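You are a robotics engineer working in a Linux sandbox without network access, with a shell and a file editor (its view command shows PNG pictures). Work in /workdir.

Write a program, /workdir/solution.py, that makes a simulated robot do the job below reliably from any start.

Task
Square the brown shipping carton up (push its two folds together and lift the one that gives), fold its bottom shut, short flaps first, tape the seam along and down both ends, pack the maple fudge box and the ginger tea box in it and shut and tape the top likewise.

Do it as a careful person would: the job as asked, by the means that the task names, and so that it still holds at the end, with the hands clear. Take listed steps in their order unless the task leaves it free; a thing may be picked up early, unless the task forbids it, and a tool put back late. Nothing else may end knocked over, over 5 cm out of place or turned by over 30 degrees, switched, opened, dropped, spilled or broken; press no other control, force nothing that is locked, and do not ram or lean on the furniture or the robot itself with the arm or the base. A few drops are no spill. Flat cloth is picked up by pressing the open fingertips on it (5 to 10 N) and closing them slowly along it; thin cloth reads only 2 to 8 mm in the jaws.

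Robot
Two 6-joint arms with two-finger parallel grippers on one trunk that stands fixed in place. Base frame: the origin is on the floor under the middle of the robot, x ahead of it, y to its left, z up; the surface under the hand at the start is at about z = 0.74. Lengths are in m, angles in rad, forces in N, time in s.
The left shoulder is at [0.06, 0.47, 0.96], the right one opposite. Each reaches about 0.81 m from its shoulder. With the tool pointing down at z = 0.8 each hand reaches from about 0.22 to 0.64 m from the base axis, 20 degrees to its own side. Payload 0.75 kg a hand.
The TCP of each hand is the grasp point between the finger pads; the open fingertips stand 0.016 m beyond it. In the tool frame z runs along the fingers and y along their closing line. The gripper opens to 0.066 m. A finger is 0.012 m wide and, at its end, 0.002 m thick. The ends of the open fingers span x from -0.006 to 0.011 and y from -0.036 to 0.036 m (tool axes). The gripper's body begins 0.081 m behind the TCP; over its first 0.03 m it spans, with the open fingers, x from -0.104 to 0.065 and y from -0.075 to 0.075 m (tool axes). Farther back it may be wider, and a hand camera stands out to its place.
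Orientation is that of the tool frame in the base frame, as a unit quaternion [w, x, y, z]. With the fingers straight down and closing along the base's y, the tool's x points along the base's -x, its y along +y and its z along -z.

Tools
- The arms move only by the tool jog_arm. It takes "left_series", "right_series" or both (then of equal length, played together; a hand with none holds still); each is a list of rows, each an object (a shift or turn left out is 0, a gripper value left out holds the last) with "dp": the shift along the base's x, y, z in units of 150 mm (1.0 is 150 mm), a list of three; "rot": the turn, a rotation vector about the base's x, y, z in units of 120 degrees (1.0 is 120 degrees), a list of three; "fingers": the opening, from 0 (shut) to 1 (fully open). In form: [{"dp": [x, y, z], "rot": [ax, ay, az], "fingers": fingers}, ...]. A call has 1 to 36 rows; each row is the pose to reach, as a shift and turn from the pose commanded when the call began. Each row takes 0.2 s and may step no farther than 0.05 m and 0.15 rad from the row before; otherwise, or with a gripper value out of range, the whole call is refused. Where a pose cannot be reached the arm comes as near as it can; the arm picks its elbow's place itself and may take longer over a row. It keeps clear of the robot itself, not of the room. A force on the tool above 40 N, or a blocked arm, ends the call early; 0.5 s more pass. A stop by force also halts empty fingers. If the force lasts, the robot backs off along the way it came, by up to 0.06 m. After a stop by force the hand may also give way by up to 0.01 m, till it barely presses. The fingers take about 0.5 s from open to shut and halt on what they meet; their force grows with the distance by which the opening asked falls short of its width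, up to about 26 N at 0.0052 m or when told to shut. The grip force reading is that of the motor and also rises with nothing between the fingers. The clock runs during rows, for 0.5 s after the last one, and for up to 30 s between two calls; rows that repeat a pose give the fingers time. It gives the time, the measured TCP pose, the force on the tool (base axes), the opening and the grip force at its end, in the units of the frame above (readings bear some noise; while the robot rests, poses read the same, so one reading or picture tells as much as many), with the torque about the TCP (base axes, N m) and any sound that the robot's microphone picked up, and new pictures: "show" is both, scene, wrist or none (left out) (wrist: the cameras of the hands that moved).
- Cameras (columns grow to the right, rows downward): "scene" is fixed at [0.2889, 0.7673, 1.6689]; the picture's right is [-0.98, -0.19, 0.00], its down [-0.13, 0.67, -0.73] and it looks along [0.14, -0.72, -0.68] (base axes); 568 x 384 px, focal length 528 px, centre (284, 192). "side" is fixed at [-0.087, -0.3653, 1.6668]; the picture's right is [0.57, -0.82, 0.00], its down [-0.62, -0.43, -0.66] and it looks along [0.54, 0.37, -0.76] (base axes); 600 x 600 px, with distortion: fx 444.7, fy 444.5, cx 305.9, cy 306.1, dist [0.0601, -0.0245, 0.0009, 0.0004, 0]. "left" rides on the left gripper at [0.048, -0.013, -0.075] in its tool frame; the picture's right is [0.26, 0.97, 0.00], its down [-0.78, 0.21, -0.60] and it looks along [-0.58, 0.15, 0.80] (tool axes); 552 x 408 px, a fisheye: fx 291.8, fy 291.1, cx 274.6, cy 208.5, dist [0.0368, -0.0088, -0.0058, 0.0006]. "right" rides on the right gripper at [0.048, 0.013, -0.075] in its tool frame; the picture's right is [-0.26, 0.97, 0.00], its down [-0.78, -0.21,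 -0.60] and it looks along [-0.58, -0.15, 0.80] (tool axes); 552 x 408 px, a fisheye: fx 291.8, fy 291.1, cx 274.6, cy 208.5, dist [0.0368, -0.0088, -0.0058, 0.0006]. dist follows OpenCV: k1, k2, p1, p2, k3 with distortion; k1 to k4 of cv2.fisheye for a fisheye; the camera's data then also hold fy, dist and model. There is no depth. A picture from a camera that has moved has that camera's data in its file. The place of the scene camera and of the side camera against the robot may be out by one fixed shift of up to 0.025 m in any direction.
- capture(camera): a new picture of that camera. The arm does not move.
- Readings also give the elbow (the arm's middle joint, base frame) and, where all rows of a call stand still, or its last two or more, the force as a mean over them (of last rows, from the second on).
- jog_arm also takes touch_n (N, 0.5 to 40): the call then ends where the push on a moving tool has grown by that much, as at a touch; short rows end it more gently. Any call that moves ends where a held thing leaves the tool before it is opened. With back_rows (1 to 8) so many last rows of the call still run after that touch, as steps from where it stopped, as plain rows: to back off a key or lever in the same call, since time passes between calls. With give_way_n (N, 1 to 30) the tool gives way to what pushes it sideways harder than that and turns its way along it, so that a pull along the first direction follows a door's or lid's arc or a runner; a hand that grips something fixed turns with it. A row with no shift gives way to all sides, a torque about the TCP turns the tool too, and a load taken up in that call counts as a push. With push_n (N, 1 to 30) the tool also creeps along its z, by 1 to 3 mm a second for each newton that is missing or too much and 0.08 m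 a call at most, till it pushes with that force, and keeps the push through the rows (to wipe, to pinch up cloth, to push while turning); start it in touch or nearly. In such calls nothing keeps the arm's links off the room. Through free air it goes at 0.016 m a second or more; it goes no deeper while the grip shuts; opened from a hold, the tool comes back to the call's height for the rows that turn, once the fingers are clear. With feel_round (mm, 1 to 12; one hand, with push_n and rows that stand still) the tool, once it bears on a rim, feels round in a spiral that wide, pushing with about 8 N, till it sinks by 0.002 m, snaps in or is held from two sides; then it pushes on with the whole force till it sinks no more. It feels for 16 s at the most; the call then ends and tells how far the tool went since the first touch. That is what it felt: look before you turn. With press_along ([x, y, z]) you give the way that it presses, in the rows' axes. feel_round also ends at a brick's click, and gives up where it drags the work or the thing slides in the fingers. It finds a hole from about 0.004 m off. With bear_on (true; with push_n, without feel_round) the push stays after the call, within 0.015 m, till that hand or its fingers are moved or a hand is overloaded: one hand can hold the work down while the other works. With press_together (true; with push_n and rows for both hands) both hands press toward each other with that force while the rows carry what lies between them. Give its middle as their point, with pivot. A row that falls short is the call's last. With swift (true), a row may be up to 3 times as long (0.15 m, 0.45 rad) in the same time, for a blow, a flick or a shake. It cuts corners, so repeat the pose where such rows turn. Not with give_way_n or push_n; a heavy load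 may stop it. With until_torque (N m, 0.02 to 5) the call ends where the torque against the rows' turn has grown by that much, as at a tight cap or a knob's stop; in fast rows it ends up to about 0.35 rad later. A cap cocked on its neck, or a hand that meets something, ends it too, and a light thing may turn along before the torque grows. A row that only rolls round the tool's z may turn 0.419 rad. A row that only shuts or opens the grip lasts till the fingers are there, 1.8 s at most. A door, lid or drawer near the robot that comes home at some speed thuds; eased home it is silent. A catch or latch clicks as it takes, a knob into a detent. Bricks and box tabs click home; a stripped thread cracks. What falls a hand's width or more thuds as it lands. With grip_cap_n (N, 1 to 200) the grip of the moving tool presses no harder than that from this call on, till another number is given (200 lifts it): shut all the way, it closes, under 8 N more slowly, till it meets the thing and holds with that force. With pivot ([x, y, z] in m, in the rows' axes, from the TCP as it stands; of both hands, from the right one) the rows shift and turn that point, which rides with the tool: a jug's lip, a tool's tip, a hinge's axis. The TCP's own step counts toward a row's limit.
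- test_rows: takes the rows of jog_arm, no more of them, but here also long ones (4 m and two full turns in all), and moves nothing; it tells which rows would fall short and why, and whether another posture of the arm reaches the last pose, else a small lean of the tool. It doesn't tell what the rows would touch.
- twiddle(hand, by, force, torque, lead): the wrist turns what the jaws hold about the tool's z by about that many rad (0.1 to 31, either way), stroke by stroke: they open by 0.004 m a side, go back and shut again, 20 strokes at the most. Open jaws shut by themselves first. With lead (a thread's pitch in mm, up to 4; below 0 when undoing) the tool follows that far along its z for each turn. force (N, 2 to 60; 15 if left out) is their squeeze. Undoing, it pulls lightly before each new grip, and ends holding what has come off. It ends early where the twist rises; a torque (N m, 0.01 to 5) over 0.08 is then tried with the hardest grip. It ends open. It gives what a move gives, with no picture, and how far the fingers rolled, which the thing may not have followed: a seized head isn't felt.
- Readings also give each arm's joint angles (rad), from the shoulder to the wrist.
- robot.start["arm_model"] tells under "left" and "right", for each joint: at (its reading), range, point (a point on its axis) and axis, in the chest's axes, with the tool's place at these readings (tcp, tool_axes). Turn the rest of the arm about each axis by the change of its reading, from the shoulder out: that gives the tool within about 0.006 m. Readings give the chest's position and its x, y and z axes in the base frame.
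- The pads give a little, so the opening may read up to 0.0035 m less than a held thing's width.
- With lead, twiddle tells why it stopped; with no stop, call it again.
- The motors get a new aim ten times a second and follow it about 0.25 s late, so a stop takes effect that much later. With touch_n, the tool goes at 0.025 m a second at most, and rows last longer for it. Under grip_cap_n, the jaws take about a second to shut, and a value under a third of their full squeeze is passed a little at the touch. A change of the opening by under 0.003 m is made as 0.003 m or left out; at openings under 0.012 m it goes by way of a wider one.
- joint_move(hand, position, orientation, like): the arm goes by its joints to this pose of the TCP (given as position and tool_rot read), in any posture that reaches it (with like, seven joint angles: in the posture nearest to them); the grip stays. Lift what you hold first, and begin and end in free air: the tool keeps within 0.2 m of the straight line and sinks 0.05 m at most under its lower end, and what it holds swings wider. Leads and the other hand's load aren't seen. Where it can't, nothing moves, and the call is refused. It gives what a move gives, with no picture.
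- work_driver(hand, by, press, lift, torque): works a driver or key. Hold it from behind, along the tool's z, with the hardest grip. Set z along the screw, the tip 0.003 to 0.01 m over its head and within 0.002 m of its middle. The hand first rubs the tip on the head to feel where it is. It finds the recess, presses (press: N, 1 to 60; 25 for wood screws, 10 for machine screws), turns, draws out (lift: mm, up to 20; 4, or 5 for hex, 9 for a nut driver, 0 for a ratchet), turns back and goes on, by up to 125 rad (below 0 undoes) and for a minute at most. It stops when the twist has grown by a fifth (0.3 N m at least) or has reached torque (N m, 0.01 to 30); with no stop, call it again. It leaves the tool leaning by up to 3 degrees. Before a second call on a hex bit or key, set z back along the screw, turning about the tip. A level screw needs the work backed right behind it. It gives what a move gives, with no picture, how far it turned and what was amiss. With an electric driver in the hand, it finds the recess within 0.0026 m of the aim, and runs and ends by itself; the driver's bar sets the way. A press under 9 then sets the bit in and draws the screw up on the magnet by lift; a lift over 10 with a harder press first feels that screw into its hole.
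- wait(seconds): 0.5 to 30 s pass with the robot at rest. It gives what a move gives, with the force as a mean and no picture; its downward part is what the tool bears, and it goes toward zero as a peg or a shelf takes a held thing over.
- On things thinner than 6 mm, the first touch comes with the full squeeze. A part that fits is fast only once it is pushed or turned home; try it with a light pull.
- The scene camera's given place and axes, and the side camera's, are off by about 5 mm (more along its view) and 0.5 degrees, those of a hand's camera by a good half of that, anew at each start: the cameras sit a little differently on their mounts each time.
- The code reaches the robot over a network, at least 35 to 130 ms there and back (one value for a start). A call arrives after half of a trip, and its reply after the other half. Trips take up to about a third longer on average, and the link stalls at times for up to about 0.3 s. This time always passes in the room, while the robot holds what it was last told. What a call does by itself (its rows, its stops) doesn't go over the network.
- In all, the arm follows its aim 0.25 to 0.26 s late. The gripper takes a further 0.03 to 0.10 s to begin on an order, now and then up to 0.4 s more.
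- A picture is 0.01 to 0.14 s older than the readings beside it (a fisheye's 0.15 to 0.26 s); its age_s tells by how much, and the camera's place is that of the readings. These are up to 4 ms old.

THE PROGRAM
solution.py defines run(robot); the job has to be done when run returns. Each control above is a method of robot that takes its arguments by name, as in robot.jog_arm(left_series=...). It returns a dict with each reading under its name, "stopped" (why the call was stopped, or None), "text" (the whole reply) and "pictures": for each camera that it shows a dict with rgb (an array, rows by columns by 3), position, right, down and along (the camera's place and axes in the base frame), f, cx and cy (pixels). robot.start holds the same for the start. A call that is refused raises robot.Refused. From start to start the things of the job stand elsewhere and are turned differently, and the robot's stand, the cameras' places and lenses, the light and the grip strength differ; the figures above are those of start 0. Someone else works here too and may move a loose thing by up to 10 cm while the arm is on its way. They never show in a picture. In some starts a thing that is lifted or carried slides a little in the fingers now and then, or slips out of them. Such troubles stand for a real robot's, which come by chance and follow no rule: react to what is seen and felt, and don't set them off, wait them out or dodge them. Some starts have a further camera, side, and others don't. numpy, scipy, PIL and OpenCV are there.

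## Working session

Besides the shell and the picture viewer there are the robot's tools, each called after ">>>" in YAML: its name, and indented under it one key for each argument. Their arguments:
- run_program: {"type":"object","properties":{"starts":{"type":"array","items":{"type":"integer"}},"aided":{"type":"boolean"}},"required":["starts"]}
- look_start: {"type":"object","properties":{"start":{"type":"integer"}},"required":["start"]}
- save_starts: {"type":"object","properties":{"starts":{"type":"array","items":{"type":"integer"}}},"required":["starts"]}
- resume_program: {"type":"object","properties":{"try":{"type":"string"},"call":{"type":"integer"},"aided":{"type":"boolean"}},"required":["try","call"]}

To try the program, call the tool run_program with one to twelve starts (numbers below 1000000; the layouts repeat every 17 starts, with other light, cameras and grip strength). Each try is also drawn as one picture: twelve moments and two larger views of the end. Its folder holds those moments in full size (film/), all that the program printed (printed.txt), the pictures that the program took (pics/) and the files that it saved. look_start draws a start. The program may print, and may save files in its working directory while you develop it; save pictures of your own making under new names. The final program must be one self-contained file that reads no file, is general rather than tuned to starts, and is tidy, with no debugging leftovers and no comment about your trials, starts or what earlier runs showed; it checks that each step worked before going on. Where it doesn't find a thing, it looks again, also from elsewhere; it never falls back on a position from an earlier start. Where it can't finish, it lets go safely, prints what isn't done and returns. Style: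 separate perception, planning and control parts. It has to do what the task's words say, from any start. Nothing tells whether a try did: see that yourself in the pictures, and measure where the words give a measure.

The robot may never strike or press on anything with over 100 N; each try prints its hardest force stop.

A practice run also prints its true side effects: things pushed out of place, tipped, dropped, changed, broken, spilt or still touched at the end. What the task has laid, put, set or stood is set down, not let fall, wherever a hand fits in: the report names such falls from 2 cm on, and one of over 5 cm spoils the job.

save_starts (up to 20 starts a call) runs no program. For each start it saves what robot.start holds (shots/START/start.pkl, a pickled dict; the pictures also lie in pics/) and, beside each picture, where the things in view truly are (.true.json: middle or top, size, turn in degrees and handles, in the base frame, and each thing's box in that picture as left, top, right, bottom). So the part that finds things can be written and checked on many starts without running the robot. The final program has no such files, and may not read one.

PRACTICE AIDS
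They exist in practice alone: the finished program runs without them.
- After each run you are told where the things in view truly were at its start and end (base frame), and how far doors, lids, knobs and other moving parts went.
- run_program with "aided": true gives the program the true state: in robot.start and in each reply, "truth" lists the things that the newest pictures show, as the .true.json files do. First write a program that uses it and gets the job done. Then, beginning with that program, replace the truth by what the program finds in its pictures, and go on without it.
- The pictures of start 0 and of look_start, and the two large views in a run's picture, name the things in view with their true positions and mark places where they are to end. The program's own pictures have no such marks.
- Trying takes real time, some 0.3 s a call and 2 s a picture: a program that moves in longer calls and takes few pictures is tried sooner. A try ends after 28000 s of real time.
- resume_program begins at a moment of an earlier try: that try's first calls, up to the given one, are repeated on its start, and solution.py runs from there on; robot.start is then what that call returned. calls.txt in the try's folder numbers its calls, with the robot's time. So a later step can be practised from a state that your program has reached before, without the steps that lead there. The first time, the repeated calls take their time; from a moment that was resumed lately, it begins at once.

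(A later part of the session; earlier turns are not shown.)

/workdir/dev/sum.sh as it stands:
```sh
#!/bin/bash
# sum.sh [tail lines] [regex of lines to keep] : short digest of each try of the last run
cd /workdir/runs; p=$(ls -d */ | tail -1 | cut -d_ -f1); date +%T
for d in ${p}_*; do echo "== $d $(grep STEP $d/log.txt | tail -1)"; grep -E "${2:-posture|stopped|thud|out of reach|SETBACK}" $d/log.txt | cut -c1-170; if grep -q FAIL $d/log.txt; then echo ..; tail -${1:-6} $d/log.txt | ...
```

```bash
cd /workdir && dev/sum.sh 14
```

```text
21:31:58
== 065_start0 STEP 6 tape the bottom call 187 t 333 cpu 31
SETBACK 270 Setback while trying to tape the bottom: the tape does not hold the whole seam
SETBACK 298 Setback while trying to tape the bottom: the flaps are not shut under the hand
SETBACK 328 Setback while trying to tape the bottom: the flaps are not shut under the hand
..
  see w90 292 brown 0.03 (429,-66) -5.3 s0.53 
    296 press l(-2,-4,4)g32.2 C(428,-70,866) az-5 w88 t(0,0,2,-1) 
   meas (428,-68) -4.4 s0.55 w90 (66,50)
SETBACK 298 Setback while trying to tape the bottom: the flaps are not shut under the hand
  see w90 308 brown 0.03 (428,-63) -5.9 s0.53 C(428,-64,866) az-5 w88 t(0,0,0,2)
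   meas (428,-62) -5.9 s0.53 w90 (68,74)
  see  311 red 0.03 (504,-559) -1.4 s0.73 [('(497,-560)', -2.0)]
   approach 316 (2,1) 0.7 (13)
  see w90 322 brown 0.03 (428,-63) -6.0 s0.53 
    326 press l(-4,-4,4)g31.3 C(428,-64,866) az-5 w88 t(0,0,2,0) 
   meas (427,-63) -5.3 s0.56 w90 (66,52)
SETBACK 328 Setback while trying to tape the bottom: the flaps are not shut under the hand
FAIL
END t 596
== 065_start1 STEP 6 tape the bottom call 196 t 342 cpu 32
SETBACK 280 Setback while trying to tape the bottom: the tape does not hold the whole seam
SETBACK 308 Setback while trying to tape the bottom: the flaps are not shut under the hand
SETBACK 338 Setback while trying to tape the bottom: the flaps are not shut under the hand
..
  see w90 302 brown 0.03 (426,-67) -3.0 s0.56 
    306 press l(-1,-4,3)g30.7 C(426,-63,866) az-3 w88 t(0,0,-1,4) 
   meas (426,-65) -2.8 s0.53 w90 (66,52)
SETBACK 308 Setback while trying to tape the bottom: the flaps are not shut under the hand
  see w90 318 brown 0.03 (426,-63) -3.5 s0.57 C(426,-62,866) az-3 w87 t(0,0,0,1)
   meas (426,-63) -3.5 s0.58 w90 (66,74)
  see  321 red 0.03 (495,-613) 1.4 s0.70 [('(490,-612)', 1.0)]
   approach 326 (0,2) 1.1 (16)
  see w90 332 brown 0.03 (426,-62) -3.6 s0.57 
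    336 press l(-2,-4,3)g30.4 C(426,-60,866) az-4 w87 t(0,0,-1,2) 
   meas (425,-62) -3.3 s0.54 w90 (66,50)
SETBACK 338 Setback while trying to tape the bottom: the flaps are not shut under the hand
FAIL
END t 602
== 065_start10 STEP 6 tape the bottom call 187 t 326 cpu 30
SETBACK 232 Setback while trying to tape the bottom: no tape came off the roll
SETBACK 317 Setback while trying to tape the bottom: the tape does not hold the whole seam
SETBACK 337 Setback while trying to tape the bottom: the flaps are not shut under the hand
..
    306 leave l(0,1,2)g66.0 C(417,-64,866) az-2 w89 t(0,0,1,2) 
  see  311 red 0.03 (441,-569) 5.8 s0.66 [('(439,-570)', 5.0)]
  see w90 317 brown 0.03 (413,-63) -1.7 s0.54 
   meas (413,-63) -1.7 s0.58 w90 (68,74)
SETBACK 317 Setback while trying to tape the bottom: the tape does not hold the whole seam
  see w90 325 brown 0.03 (413,-64) -1.7 s0.57 
   meas (413,-64) -1.6 s0.57 w90 (66,74)
  see  328 red 0.03 (441,-568) 5.8 s0.65 [('(439,-570)', 5.0)]
   approach 333 (1,1) 1.0 (23)
    334 press l(-3,-4,3)g31.0 C(417,-59,866) az-2 w89 t(0,0,-3,6) 
   meas (413,-58) -1.6 s0.60 w90 (68,82)
SETBACK 337 Setback while trying to tape the bottom: the flaps are not shut under the hand
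FAIL
END t 624
== 065_start3 STEP 5 fold the bottom shut call 136 t 217 cpu 27
    ! 154 stopped in row 19 (left hand): the arm was blocked; the commanded pose is now the measured one
SETBACK 154 Setback while trying to fold the bottom shut: a move ended early (stopped in row 19 (left hand): the arm was blocked; the commanded pose is now the measured o
  posture left (24,28,56,-115,-95,95) margin -0.13 reach 0.632
    ! 183 left hand out of reach, approached as far as the arm can: row 12 (row 12: joint 5 at its end (1 is at the shoulder); short by 0.003 m and 0.035 rad)
SETBACK 183 Setback while trying to fold the bottom shut: a move ended early (out of reach)
    ! 187 left hand out of reach, approached as far as the arm can: row 6 (row 6: joint 5 at its end (1 is at the shoulder); short by 0.011 m and 0.0 rad)
    ! 188 left hand out of reach, approached as far as the arm can: row 5 (row 5: joint 5 at its end (1 is at the shoulder); short by 0.032 m and 0.017 rad)
SETBACK 188 Setback while trying to fold the bottom shut: a move ended early (out of reach)
    ! 191 left hand out of reach, approached as far as the arm can: row 5 (row 5: joint 5 at its end (1 is at the shoulder); short by 0.009 m and 0.017 rad)
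..
    175 fold l(-7,-3,-3)g0.0 r(1,-2,-8)g65.6 C(435,-49,866) az-116 w89 b(92,96,1,0) t(-1,1,1,4) 
    177 hold l(-4,-2,-7)g0.0 r(1,-2,-3)g65.6 C(437,-48,866) az-116 w88 b(100,103,1,0) t(-1,1,1,5) 
    178 clear l(-1,0,-1)g0.0 C(436,-48,866) az-116 w88 b(54,103,1,0) t(-1,1,1,5) 
  posture left (24,28,56,-115,-95,95) margin -0.13 reach 0.632
    182 pinch l(-2,-1,-3)g2.4 C(437,-48,866) az-116 w88 b(54,102,0,0) t(-1,1,1,5) 
    ! 183 left hand out of reach, approached as far as the arm can: row 12 (row 12: joint 5 at its end (1 is at the shoulder); short by 0.003 m and 0.035 rad)
    183 fold l(0,0,0)g11.2 C(446,-53,869) az-128 w92 b(55,102,8,0) t(-2,2,1,16) 
SETBACK 183 Setback while trying to fold the bottom shut: a move ended early (out of reach)
    ! 187 left hand out of reach, approached as far as the arm can: row 6 (row 6: joint 5 at its end (1 is at the shoulder); short by 0.011 m and 0.0 rad)
    ! 188 left hand out of reach, approached as far as the arm can: row 5 (row 5: joint 5 at its end (1 is at the shoulder); short by 0.032 m and 0.017 rad)
SETBACK 188 Setback while trying to fold the bottom shut: a move ended early (out of reach)
    ! 191 left hand out of reach, approached as far as the arm can: row 5 (row 5: joint 5 at its end (1 is at the shoulder); short by 0.009 m and 0.017 rad)
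FAIL
END t 322
== 065_start5 STEP 6 tape the bottom call 203 t 352 cpu 30
SETBACK 224 Setback while trying to tape the bottom: the long flaps spring back too far
SETBACK 315 Setback while trying to tape the bottom: the tape does not hold the whole seam
SETBACK 335 Setback while trying to tape the bottom: the flaps are not shut under the hand
..
    304 leave l(3,2,0)g65.4 C(434,-74,866) az-5 w87 t(0,0,1,1) 
  see  309 red 0.03 (521,-540) -22.3 s0.72 [('(510,-546)', -23.0)]
  see w90 315 brown 0.03 (429,-67) -3.9 s0.50 
   meas (430,-67) -4.0 s0.55 w90 (68,74)
SETBACK 315 Setback while trying to tape the bottom: the tape does not hold the whole seam
  see w90 323 brown 0.03 (430,-67) -4.1 s0.54 
   meas (430,-67) -4.1 s0.55 w90 (78,74)
  see  326 red 0.03 (521,-540) -22.2 s0.72 [('(510,-546)', -23.0)]
   approach 331 (1,4) 0.8 (24)
    332 press l(-4,-5,3)g30.6 C(434,-72,866) az-5 w87 t(0,0,2,0) 
   meas (430,-66) -3.9 s0.59 w90 (68,82)
SETBACK 335 Setback while trying to tape the bottom: the flaps are not shut under the hand
FAIL
END t 598
== 065_start6 STEP 6 tape the bottom call 170 t 292 cpu 31
SETBACK 191 Setback while trying to tape the bottom: the long flaps spring back too far
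SETBACK 220 Setback while trying to tape the bottom: the long flaps spring back too far
SETBACK 249 Setback while trying to tape the bottom: the long flaps spring back too far
..
   meas (411,-65) -3.4 s0.61 w90 (52,40)
SETBACK 220 Setback while trying to tape the bottom: the long flaps spring back too far
  see w90 228 brown 0.03 (411,-65) -3.3 s0.59 
   meas (411,-65) -3.2 s0.60 w90 (50,38)
  see  231 red 0.03 (345,-447) -0.5 s0.71 [('(338,-449)', -1.0)]
   approach 237 (0,2) 1.3 (46,26)
    239 lower l(0,1,-1)g0.0 r(1,0,0)g0.0  
    241 fold l(1,0,1)g0.0 r(0,-1,-1)g0.0 C(414,-70,866) az-3 w87 t(0,0,2,0) 
    242 leave l(1,0,-2)g0.0 r(-1,0,0)g0.0 C(414,-69,866) az-3 w88 b(89,89,53,53) t(0,0,1,0) 
  see w90 249 brown 0.03 (412,-66) -3.4 s0.60 
   meas (412,-66) -3.4 s0.60 w90 (52,40)
SETBACK 249 Setback while trying to tape the bottom: the long flaps spring back too far
FAIL
END t 411
```

```bash
cd /workdir && wc src/*.py && cat src/f_job.py
```

```text
  210   908  6711 src/a_geo.py
  320  1940 16152 src/b_see.py
  149  1046  7300 src/c_things.py
  430  2814 23248 src/d_plan.py
  198  1000  8920 src/e_ctl.py
  447  1962 21265 src/f_job.py
  127   555  7750 src/z_dev.py
 1881 10225 91346 total


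# =====================================================================================
# The job
# =====================================================================================

SEEN = 0.4                                   # least agreement at which a thing counts as found
WORK = Place(0.42, -0.07, 0)                 # the middle of the space that both hands reach well
ATTEMPTS = 4


class Thing:
    """What is known of a thing: where it was last seen, what it may look like and which hands look at it."""

    def __init__(self, name, shape, hands, guess, turn):
        self.name, self.hands, self.place, self.turn = name, hands, guess, turn
        self.shape, self.expected, self.home = shape, (), None

    @property
    def middle(self):
        return self.place.world((*self.expected, self.shape)[0].spots.mean(0) * (1, 1, 0.7))

    def expect(self, place, *shapes):
        self.place, self.expected = place, shapes

    def note(self, seen):
        self.place, self.shape, self.expected = seen.place, seen.shape, ()


class Job:
    def __init__(self, robot):
        self.rig = Rig(robot)
        left_side = WORK.moved(0.04, 0.25)
        self.carton = Thing('carton', FLAT, ('left', 'right'), WORK.moved(0.02, -0.1, -90), 45)
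        self.tray = Thing('tray', TRAY, ('left',), left_side, 90)
        self.fudge = Thing('maple fudge box', FUDGE, ('left',), left_side, 90)
        self.tea = Thing('ginger tea box', TEA, ('left',), left_side, 90)
        self.gun = Thing('tape gun', GUN, ('right',), WORK.moved(0, -0.45), 60)
        self.leaflet = None
        self.slip, self.felt = 0.0, ZERO     # the gun's shift in the fingers, as seen and as felt
        self.strip_laid = False
        self.put_down = {}                   # for a hand that carries something, how to set it down

    @property
    def form(self):
        return self.carton.shape.form

    # ---- Looking ----

    def find(self, thing):
        """Update the thing's place, searching more widely and from other viewpoints if need be."""
        pose = top_view if len(thing.hands) == 1 else side_view
        for variant in range(3):
            views = self.rig.look_from(**{hand: pose(hand, thing.middle, variant) for hand in thing.hands})
            sightings = []
            for span, turn, enough in ((0.03, 12, SEEN + 0.1), (0.16 + 0.05 * variant, thing.turn, SEEN)):
                sightings += [locate(views, shape, thing.place, span, turn) for shape in (*thing.expected, thing.shape)]
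                if best(sightings).score > enough:
                    thing.note(best(sightings))
                    return views
        raise Setback(f'the {thing.name} is not seen as it should be')

    def see_carton(self):
        """Find the carton, and measure what can still move on it."""
        carton = self.carton
        views = self.find(carton)
        if carton.shape is not FLAT and self.form.height != ON_BOTTOM and self.form.flaps[0] < 80:
            carton.note(measure_walls(views, carton))
        if self.form.height:
            carton.note(measure_flaps(views, carton))
        return views

    def still_there(self, thing, views):
        place = refine(views, thing.shape, thing.place)
        return place.near(thing.place, 0.008, 4) and max(agreement(view, thing.shape, place) for view in views) > 0.22

    def approach(self, thing, planner, *later):
        """Bring the hands to a plan's start, planning anew if the thing is no longer where it was."""
        for _ in range(3):
            plan, planned = planner(), thing.place
            self.rig.enter(plan, *later)
            if self.still_there(thing, self.rig.look(*[hand for hand in SHOULDER if getattr(plan['hover'], hand)])):
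                return plan
            self.find(thing)
            if thing.place.near(planned, 0.004, 2):
                self.rig.enter(plan, *later)
                return plan
        raise Setback(f'the {thing.name} does not stay in place')

    def pinch(self, plan, hand):
        self.rig.follow(plan['pinch'])
        require(0.001 < self.rig.arms[hand].gap < 0.009, 'the fingers closed beside the edge they were to pinch')

    def calibrate(self):
        """Calibrate both arms on the flat carton and the tray."""
        rig, marks = self.rig, (self.carton, self.tray)
        for thing, hand in zip(marks, ('right', 'left')):
            rig.arms[hand].calibration = Calibration(hand)
            for _ in range(2):
                views = rig.look_from(**{hand: top_view(hand, thing.middle)})
                thing.note(locate(views, thing.shape, thing.place, 0.22, thing.turn))
            rig.swing_to(hand, [side_view(hand, WORK.p)])
        views = []
        for hand, target in (('right', self.carton.middle), ('left', (self.carton.middle + self.tray.middle) / 2)):
            for pose in calibration_views(hand, target) + [side_view(hand, self.carton.middle)]:
                views += rig.look_from(**{hand: pose})
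        sightings = {}
        for thing in marks:
            found = [(view, locate([view], thing.shape, thing.place, 0.06, 10)) for view in views]
            sightings[thing.shape] = [(view, seen.place) for view, seen in found if seen.score > 0.3]
            require(len(sightings[thing.shape]) >= 3, f'the {thing.name} is not seen')
        places = calibrate(list(rig.arms.values()), views, sightings)
        for thing in marks:
            thing.place = places[thing.shape]
        require(sum(agreement(view, FLAT, self.carton.place) > SEEN for view in views) >= len(views) - 2,
                'the pictures of the carton do not agree')

    def survey(self):
        self.find(self.gun)
        self.gun.home = self.gun.place
        behind = WORK.moved(0.24, -0.12, -90)
        views = self.rig.look_from(right=viewpoint('right', behind.at(0, 0, 0.08), 40, 0.3, 1.3),
                                   left=viewpoint('left', behind.at(0, 0, 0.08), -50, 0.4, 1.3))
        self.leaflet = locate(views, LEAFLET, behind, 0.22, 20)

    # ---- Making room ----

    def room_ahead(self):
        """The x up to which the table is free in front of the leaflet."""
        score, place, _ = self.leaflet
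        if score < SEEN:
            return WORK.x + 0.14
        along = np.clip((WORK.y - place.y) / place.u[1] + vec(-0.2, 0.2), -0.21, 0.21)
        return (place.x + along * place.u[0]).min()

    def squaring_place(self):
        return Place(min(WORK.x + 0.01, self.room_ahead() - 0.16), max(self.gun.place.y + 0.405, WORK.y - 0.105), -90)

    def taping_place(self):
        return Place(np.clip(self.room_ahead() - 0.15, WORK.x - 0.02, WORK.x + 0.015), WORK.y - 0.005, -4)

    def slide_tray(self, goal, tolerance):
        tray = self.tray
        for _ in range(3):
            if tray.place.near(facing(goal, tray.place.yaw), tolerance, 15):
                return
            plan = self.approach(tray, lambda: plan_tray_slide(tray.place, facing(goal, tray.place.yaw)))
            tray.home = tray.home or tray.place
            self.pinch(plan, 'left')
            self.rig.follow(plan['slide'], plan['leave'])
            tray.expect(goal)
            self.find(tray)
        raise Setback('the tray does not slide to its place')

    def clear_tray(self):
        self.find(self.tray)
        y = max(self.squaring_place().y + 0.345, WORK.y + 0.3) + tray_half_width(self.tray.place)
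        if self.tray.place.y < y:
            self.slide_tray(Place(WORK.x + 0.04, y, self.tray.place.yaw), 0.035)

    def restore_tray(self):
        carton, home = self.carton, self.tray.home
        if not home:
            return
        limit = home.y - tray_half_width(home) - SIDE - 0.02
        if carton.place.y > limit:
            plan = self.approach(carton, lambda: plan_push_aside(carton.place, carton.place.y - limit + 0.02))
            self.rig.follow(plan['push'], plan['leave'])
            carton.expect(carton.place._replace(y=limit - 0.02))
            self.find(carton)
            require(carton.place.y < limit, "the carton is still in the tray's place")
        self.find(self.tray)
        self.slide_tray(home, 0.025)

    # ---- Erecting and folding ----

    def align_carton(self):
        carton, goal = self.carton, self.squaring_place()
        for _ in range(5):
            self.find(carton)
            if carton.place.near(goal.moved(-0.01, 0), 0.025, 4):
                return
            plan = self.approach(carton, lambda: plan_drag(carton.place, goal))
            self.rig.follow(plan['press'], plan['slide'], plan['leave'])
            carton.expect(goal)
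        raise Setback('the flat carton does not slide into reach')

    def square(self):
        rig, carton = self.rig, self.carton
        if carton.shape is FLAT:
            self.align_carton()
        if self.form.wall < 85:
            plan = self.approach(carton, lambda: plan_square(carton.place))
            carton.expect(carton.place, *map(lying_tube, range(10, 80, 7)))
            rig.follow(plan['lower'], plan['touch'], plan['push'])
            require(carton.shape is not FLAT or norm(rig.left.pose.p - rig.right.pose.p) > 0.36, 'the fold did not give')
            rig.follow(*[plan[leg] for leg in ('lift', 'ease', 'clear', 'bend', 'leave')])
            carton.expect(carton.place, *map(lying_tube, (92, 85, 78, 99)))
            self.see_carton()
        require(self.form.wall >= 85, 'the carton springs back out of square')

    def stand(self):
        rig, carton = self.rig, self.carton
        if not self.form.height:
            goal = Place(min(self.squaring_place().x, WORK.x - 0.01), WORK.y + 0.01, -90)
            plan = self.approach(carton, lambda: plan_stand(carton.place, self.form.wall, goal))
            self.pinch(plan, 'right')
            carton.expect(goal, *[standing_carton(ON_FLAPS, OPEN, wall) for wall in (91, 84, 98)])
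            rig.follow(plan['tip'], plan['land'], plan['leave'])
            self.see_carton()
        require(self.form.height, 'the carton does not stand')

    def fold(self):
        rig, carton, goal = self.rig, self.carton, self.taping_place()
        height, (*_, first, second) = self.form.height, self.form.flaps
        if second < 20:
            shorts = None
            if first < 20:
                shorts = self.approach(carton, lambda: plan_short_flaps(carton.place, height))
                carton.expect(carton.place, *[standing_carton(height, (55, 55, 0, 0), wall) for wall in (90, 82, 98)])
                rig.follow(shorts['lower'], shorts['fold'], shorts['hold'], shorts['clear'])
            pinched = plan_first_long_flap(carton.place, height, first, goal)
            pushed = plan_second_long_flap(carton.place, height)
            rig.enter(pinched)
            self.pinch(pinched, 'left')
            carton.expect(carton.place, *[standing_carton(height, (*CREASED[:3], angle)) for angle in (40, 0)])
            rig.follow(pinched['fold'], *[shorts['leave']] if shorts else [])
            rig.enter(pushed)
            rig.follow(pushed['lower'], pushed['fold'], pinched['ease'], pushed['leave'])
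            rig.swing_to('right', [side_view('right', carton.middle)])
            rig.follow(pinched['slide'], pinched['leave'])
            carton.expect(goal, standing_carton(height, CREASED))
            self.see_carton()
        require(min(self.form.flaps[2:]) >= 20, 'the long flaps are not folded in')

    def crease(self):
        """Have the carton at the taping place, with its long flaps low enough for one hand to shut both."""
        rig, carton, height, goal = self.rig, self.carton, self.form.height, self.taping_place()
        if not carton.place.near(goal, 0.025, 6) and self.form.flaps[2] < 70:
            plan = self.approach(carton, lambda: plan_first_long_flap(carton.place, height, self.form.flaps[2], goal))
            self.pinch(plan, 'left')
            rig.follow(plan['slide'], plan['leave'])
            carton.expect(goal)
            self.see_carton()
            require(carton.place.near(goal, 0.025, 6), 'the carton does not slide to where it can be taped')
        if min(self.form.flaps[2:]) < 48:
            plan = self.approach(carton, lambda: plan_crease(carton.place, height, min(self.form.flaps[2:])))
            rig.follow(plan['lower'], plan['fold'], plan['leave'])
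            carton.expect(carton.place, standing_carton(height, (88, 88, 54, 54)))
            self.see_carton()
        require(min(self.form.flaps[2:]) > 40, 'the long flaps spring back too far')

    def close_seam(self):
        rig, carton, height = self.rig, self.carton, self.form.height
        plan = self.approach(carton, lambda: plan_close_seam(carton.place, height))
        rig.follow(plan['press'])
        views = rig.look_from(right=side_view('right', carton.middle))
        shut = measure_flaps(views, locate(views, standing_carton(height, SHUT), carton.place, 0.015, 4))
        carton.expect(carton.place.toward(shut.place, 0.5), standing_carton(height, SHUT))
        require(min(shut.shape.form.flaps) > 80 and shut.place.near(carton.place, 0.005, 1.5),
                'the flaps are not shut under the hand')

    # ---- Taping ----

    def grasp_gun(self, plan, widest):
        self.rig.follow(plan['grasp'])
        require(0.0195 < self.rig.right.gap < widest, "the tape gun's handle is not in the fingers")

    def fetch_gun(self):
        """Have the gun lying at its own place."""
        gun = self.gun
        for _ in range(3):
            self.find(gun)
            if gun.place.near(gun.home, 0.035, 15):
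                return
            plan = self.approach(gun, lambda: plan_fetch_gun(gun.place, gun.home))
            self.grasp_gun(plan, 0.04)
            self.rig.follow(plan['slide'], plan['leave'])
            gun.expect(gun.home)
        raise Setback('the tape gun does not slide back to its place')

    def take_gun(self):
        plan = self.approach(self.gun, lambda: plan_take_gun(self.gun.place),
                             plan_tape(self.carton.place, self.form.height, GUN_GRASP))
        self.grasp_gun(plan, 0.0235)
        self.rig.follow(plan['slide'])
        self.slip, self.felt, self.put_down['right'] = 0.0, ZERO, self.abandon_strip
        self.rig.follow(plan['lift'], plan['hang'])

    def return_gun(self):
        self.see_grasp()
        plan = plan_return_gun(self.gun.home, self.grasp - self.felt)
        self.rig.follow(plan['bring'], plan['lay'])
        del self.put_down['right']
        self.gun.expect(self.gun.home)
        self.rig.follow(plan['slide'], plan['leave'])

    def abandon_strip(self):
        pose = self.rig.right.pose
        if pose.p[1] > self.carton.place.y - 0.15:
            self.rig.follow(Leg(right=[pose.shifted(0.09 * Z).loaded(-GUN_WEIGHT * Z)], step=0.012))
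            self.roll('leave', tearing=True)
        self.return_gun()

    @property
    def grasp(self):
        return GUN_GRASP - self.slip * X + self.felt

    def see_grasp(self):
        self.slip = handle_slip(*self.rig.look('right'))
        require(self.rig.right.gap > 0.018, 'the tape gun has left the fingers')

    def feel_grasp(self):
        """Correct the gun's seat in the fingers from the hand's height while the roller bears on the lid."""
        arm = self.rig.right
        up = GUN_GRASP_AXES @ arm.pose.R[2]
        above = arm.pose.p[2] + up @ (ROLLER - self.grasp) - (TABLE + self.form.height + LID + 0.012)
        require(abs(above) < 0.014 and norm((arm.pose.p - arm.aim.p)[:2]) < 0.011 and arm.gap < 0.0235,
                'the roller does not run on the lid')
        self.felt = np.clip(self.felt + up * above, -0.012, 0.012)

    def roll(self, *legs, laying=False, tearing=False):
        """Follow legs of the taping plan, listening for the tape coming off the roll and for its tearing."""
        plan = plan_tape(self.carton.place, self.form.height, self.grasp)
        heard = self.rig.follow(*[plan[leg] for leg in legs])
        require(tearing or 'snap' not in heard, 'the tape tore off too soon')
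        require(not laying or re.search(r'\brip\b', heard), 'no tape came off the roll')

    def lay_strip(self):
        rig, place, height = self.rig, self.carton.place, self.form.height
        wedge, steady = plan_close_seam(place, height), plan_steady(place, height)
        self.see_grasp()
        self.roll('bring', 'behind')
        self.roll('far_press', 'far_wall', 'far_ease', laying=True)
        self.see_grasp()
        self.roll('far_edge')
        self.feel_grasp()
        self.roll('first_half', laying=True)
        self.feel_grasp()
        rig.follow(wedge['leave'])
        self.roll('second_half', laying=True)
        self.feel_grasp()
        rig.enter(steady)
        rig.follow(steady['press'])
        self.roll('near_edge', 'near_press')
        self.roll('near_wall', laying=True)
        self.roll('near_ease', 'tear', tearing=True)
        self.strip_laid = True
        self.roll('leave', tearing=True)
        self.return_gun()
        rig.follow(steady['leave'])

    def tape(self):
        if not self.strip_laid:
            self.fetch_gun()
            self.crease()
            self.close_seam()
            self.take_gun()
            self.lay_strip()
        self.fetch_gun()
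        views = self.see_carton()
        self.strip_laid = False
        require(min(self.form.flaps) > 80 and tape_cover(views, self.carton.place, self.form.height) > 0.85,
                'the tape does not hold the whole seam')

    # ---- Turning and packing ----

    def turn_over(self):
        carton = self.carton
        if self.form.height == ON_FLAPS:
            plan = self.approach(carton, lambda: plan_turn_over(carton.place, self.taping_place()))
            self.rig.follow(*[plan[leg] for leg in ('squeeze', 'lift', 'roll', 'lower', 'land', 'leave')])
            carton.note(Sighting(1, self.taping_place(), standing_carton(ON_BOTTOM, OPEN)))
        if tape_cover(self.find(carton), carton.place, ON_FLAPS) > 0.7:
            carton.shape = standing_carton(ON_FLAPS, SHUT)
            raise Setback('the carton is still upside down')

    def swing(self):
        """Have the open carton where the left hand reaches into it."""
        carton, goal = self.carton, WORK.moved(-0.02, 0.09, -90)
        if not carton.place.near(goal, 0.02, 6):
            plan = self.approach(carton, lambda: plan_swing(carton.place, ON_BOTTOM, goal))
            self.pinch(plan, 'right')
            self.rig.follow(plan['slide'], plan['leave'])
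            carton.expect(goal)
            self.find(carton)
        require(carton.place.near(goal, 0.02, 6), 'the carton does not slide to where it can be packed')

    def pack(self, box, side):
        rig, carton = self.rig, self.carton
        self.swing()
        box.place = self.tray.place
        self.find(box)
        plan = self.approach(box, lambda: plan_pack(box.place, box.shape, carton.place, side))
        rig.follow(plan['lower'])
        rig.follow(plan['grasp'], grip_cap_n=GENTLE_GRIP)
        require(abs(rig.left.gap - 2 * box.shape.blocks[0].half[1]) < 0.004, f'the {box.name} is not in the fingers')
        rig.follow(plan['lift'], plan['carry'], plan['stand'])
        rig.follow(plan['leave'], grip_cap_n=FULL_GRIP)
        box.expect(carton.place.moved(0, side * 0.032))
        self.find(box)
        self.find(carton)

    # ---- The whole ----

    def steps(self):
        return [('find the carton and the tray', self.calibrate), ('find the tape gun', self.survey),
                ('make room', self.clear_tray), ('square the carton up', self.square),
                ('stand it bottom up', self.stand), ('fold the bottom shut', self.fold),
                ('tape the bottom', self.tape), ('turn the carton over', self.turn_over),
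                ('pack the maple fudge box', lambda: self.pack(self.fudge, 1)),
                ('pack the ginger tea box', lambda: self.pack(self.tea, -1)),
                ('fold the top shut', self.fold), ('tape the top', self.tape),
                ('put the tray back', self.restore_tray)]

    def let_go(self):
        """Set down what is still held and bring both hands clear."""
        for hand in ('right', 'left'):
            arm = self.rig.arms[hand]
            for _ in range(2):
                if hand in self.put_down and arm.gap > 0.018:
                    with suppress(Setback):
                        self.put_down[hand]()
            if self.put_down.pop(hand, None) and hand == 'right':
                self.gun.place, self.gun.turn = Place(*arm.pose.backed(-0.05).p[:2], 0), 180
            with suppress(Setback):
                self.rig.withdraw(hand)

    def attempt(self, name, step):
        for attempt in range(ATTEMPTS):
            try:
                if attempt and self.leaflet:
                    self.see_carton()
                step()
                return True
            except Setback as setback:
                print(f'Setback while trying to {name}: {setback}')
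                self.let_go()
        return False


def run(robot):
    job = Job(robot)
    steps = job.steps()
    while steps and job.attempt(*steps[0]):
        del steps[0]
    print('Not done: ' + ', '.join(name for name, _ in steps) if steps else 'The carton is packed and taped.')
```

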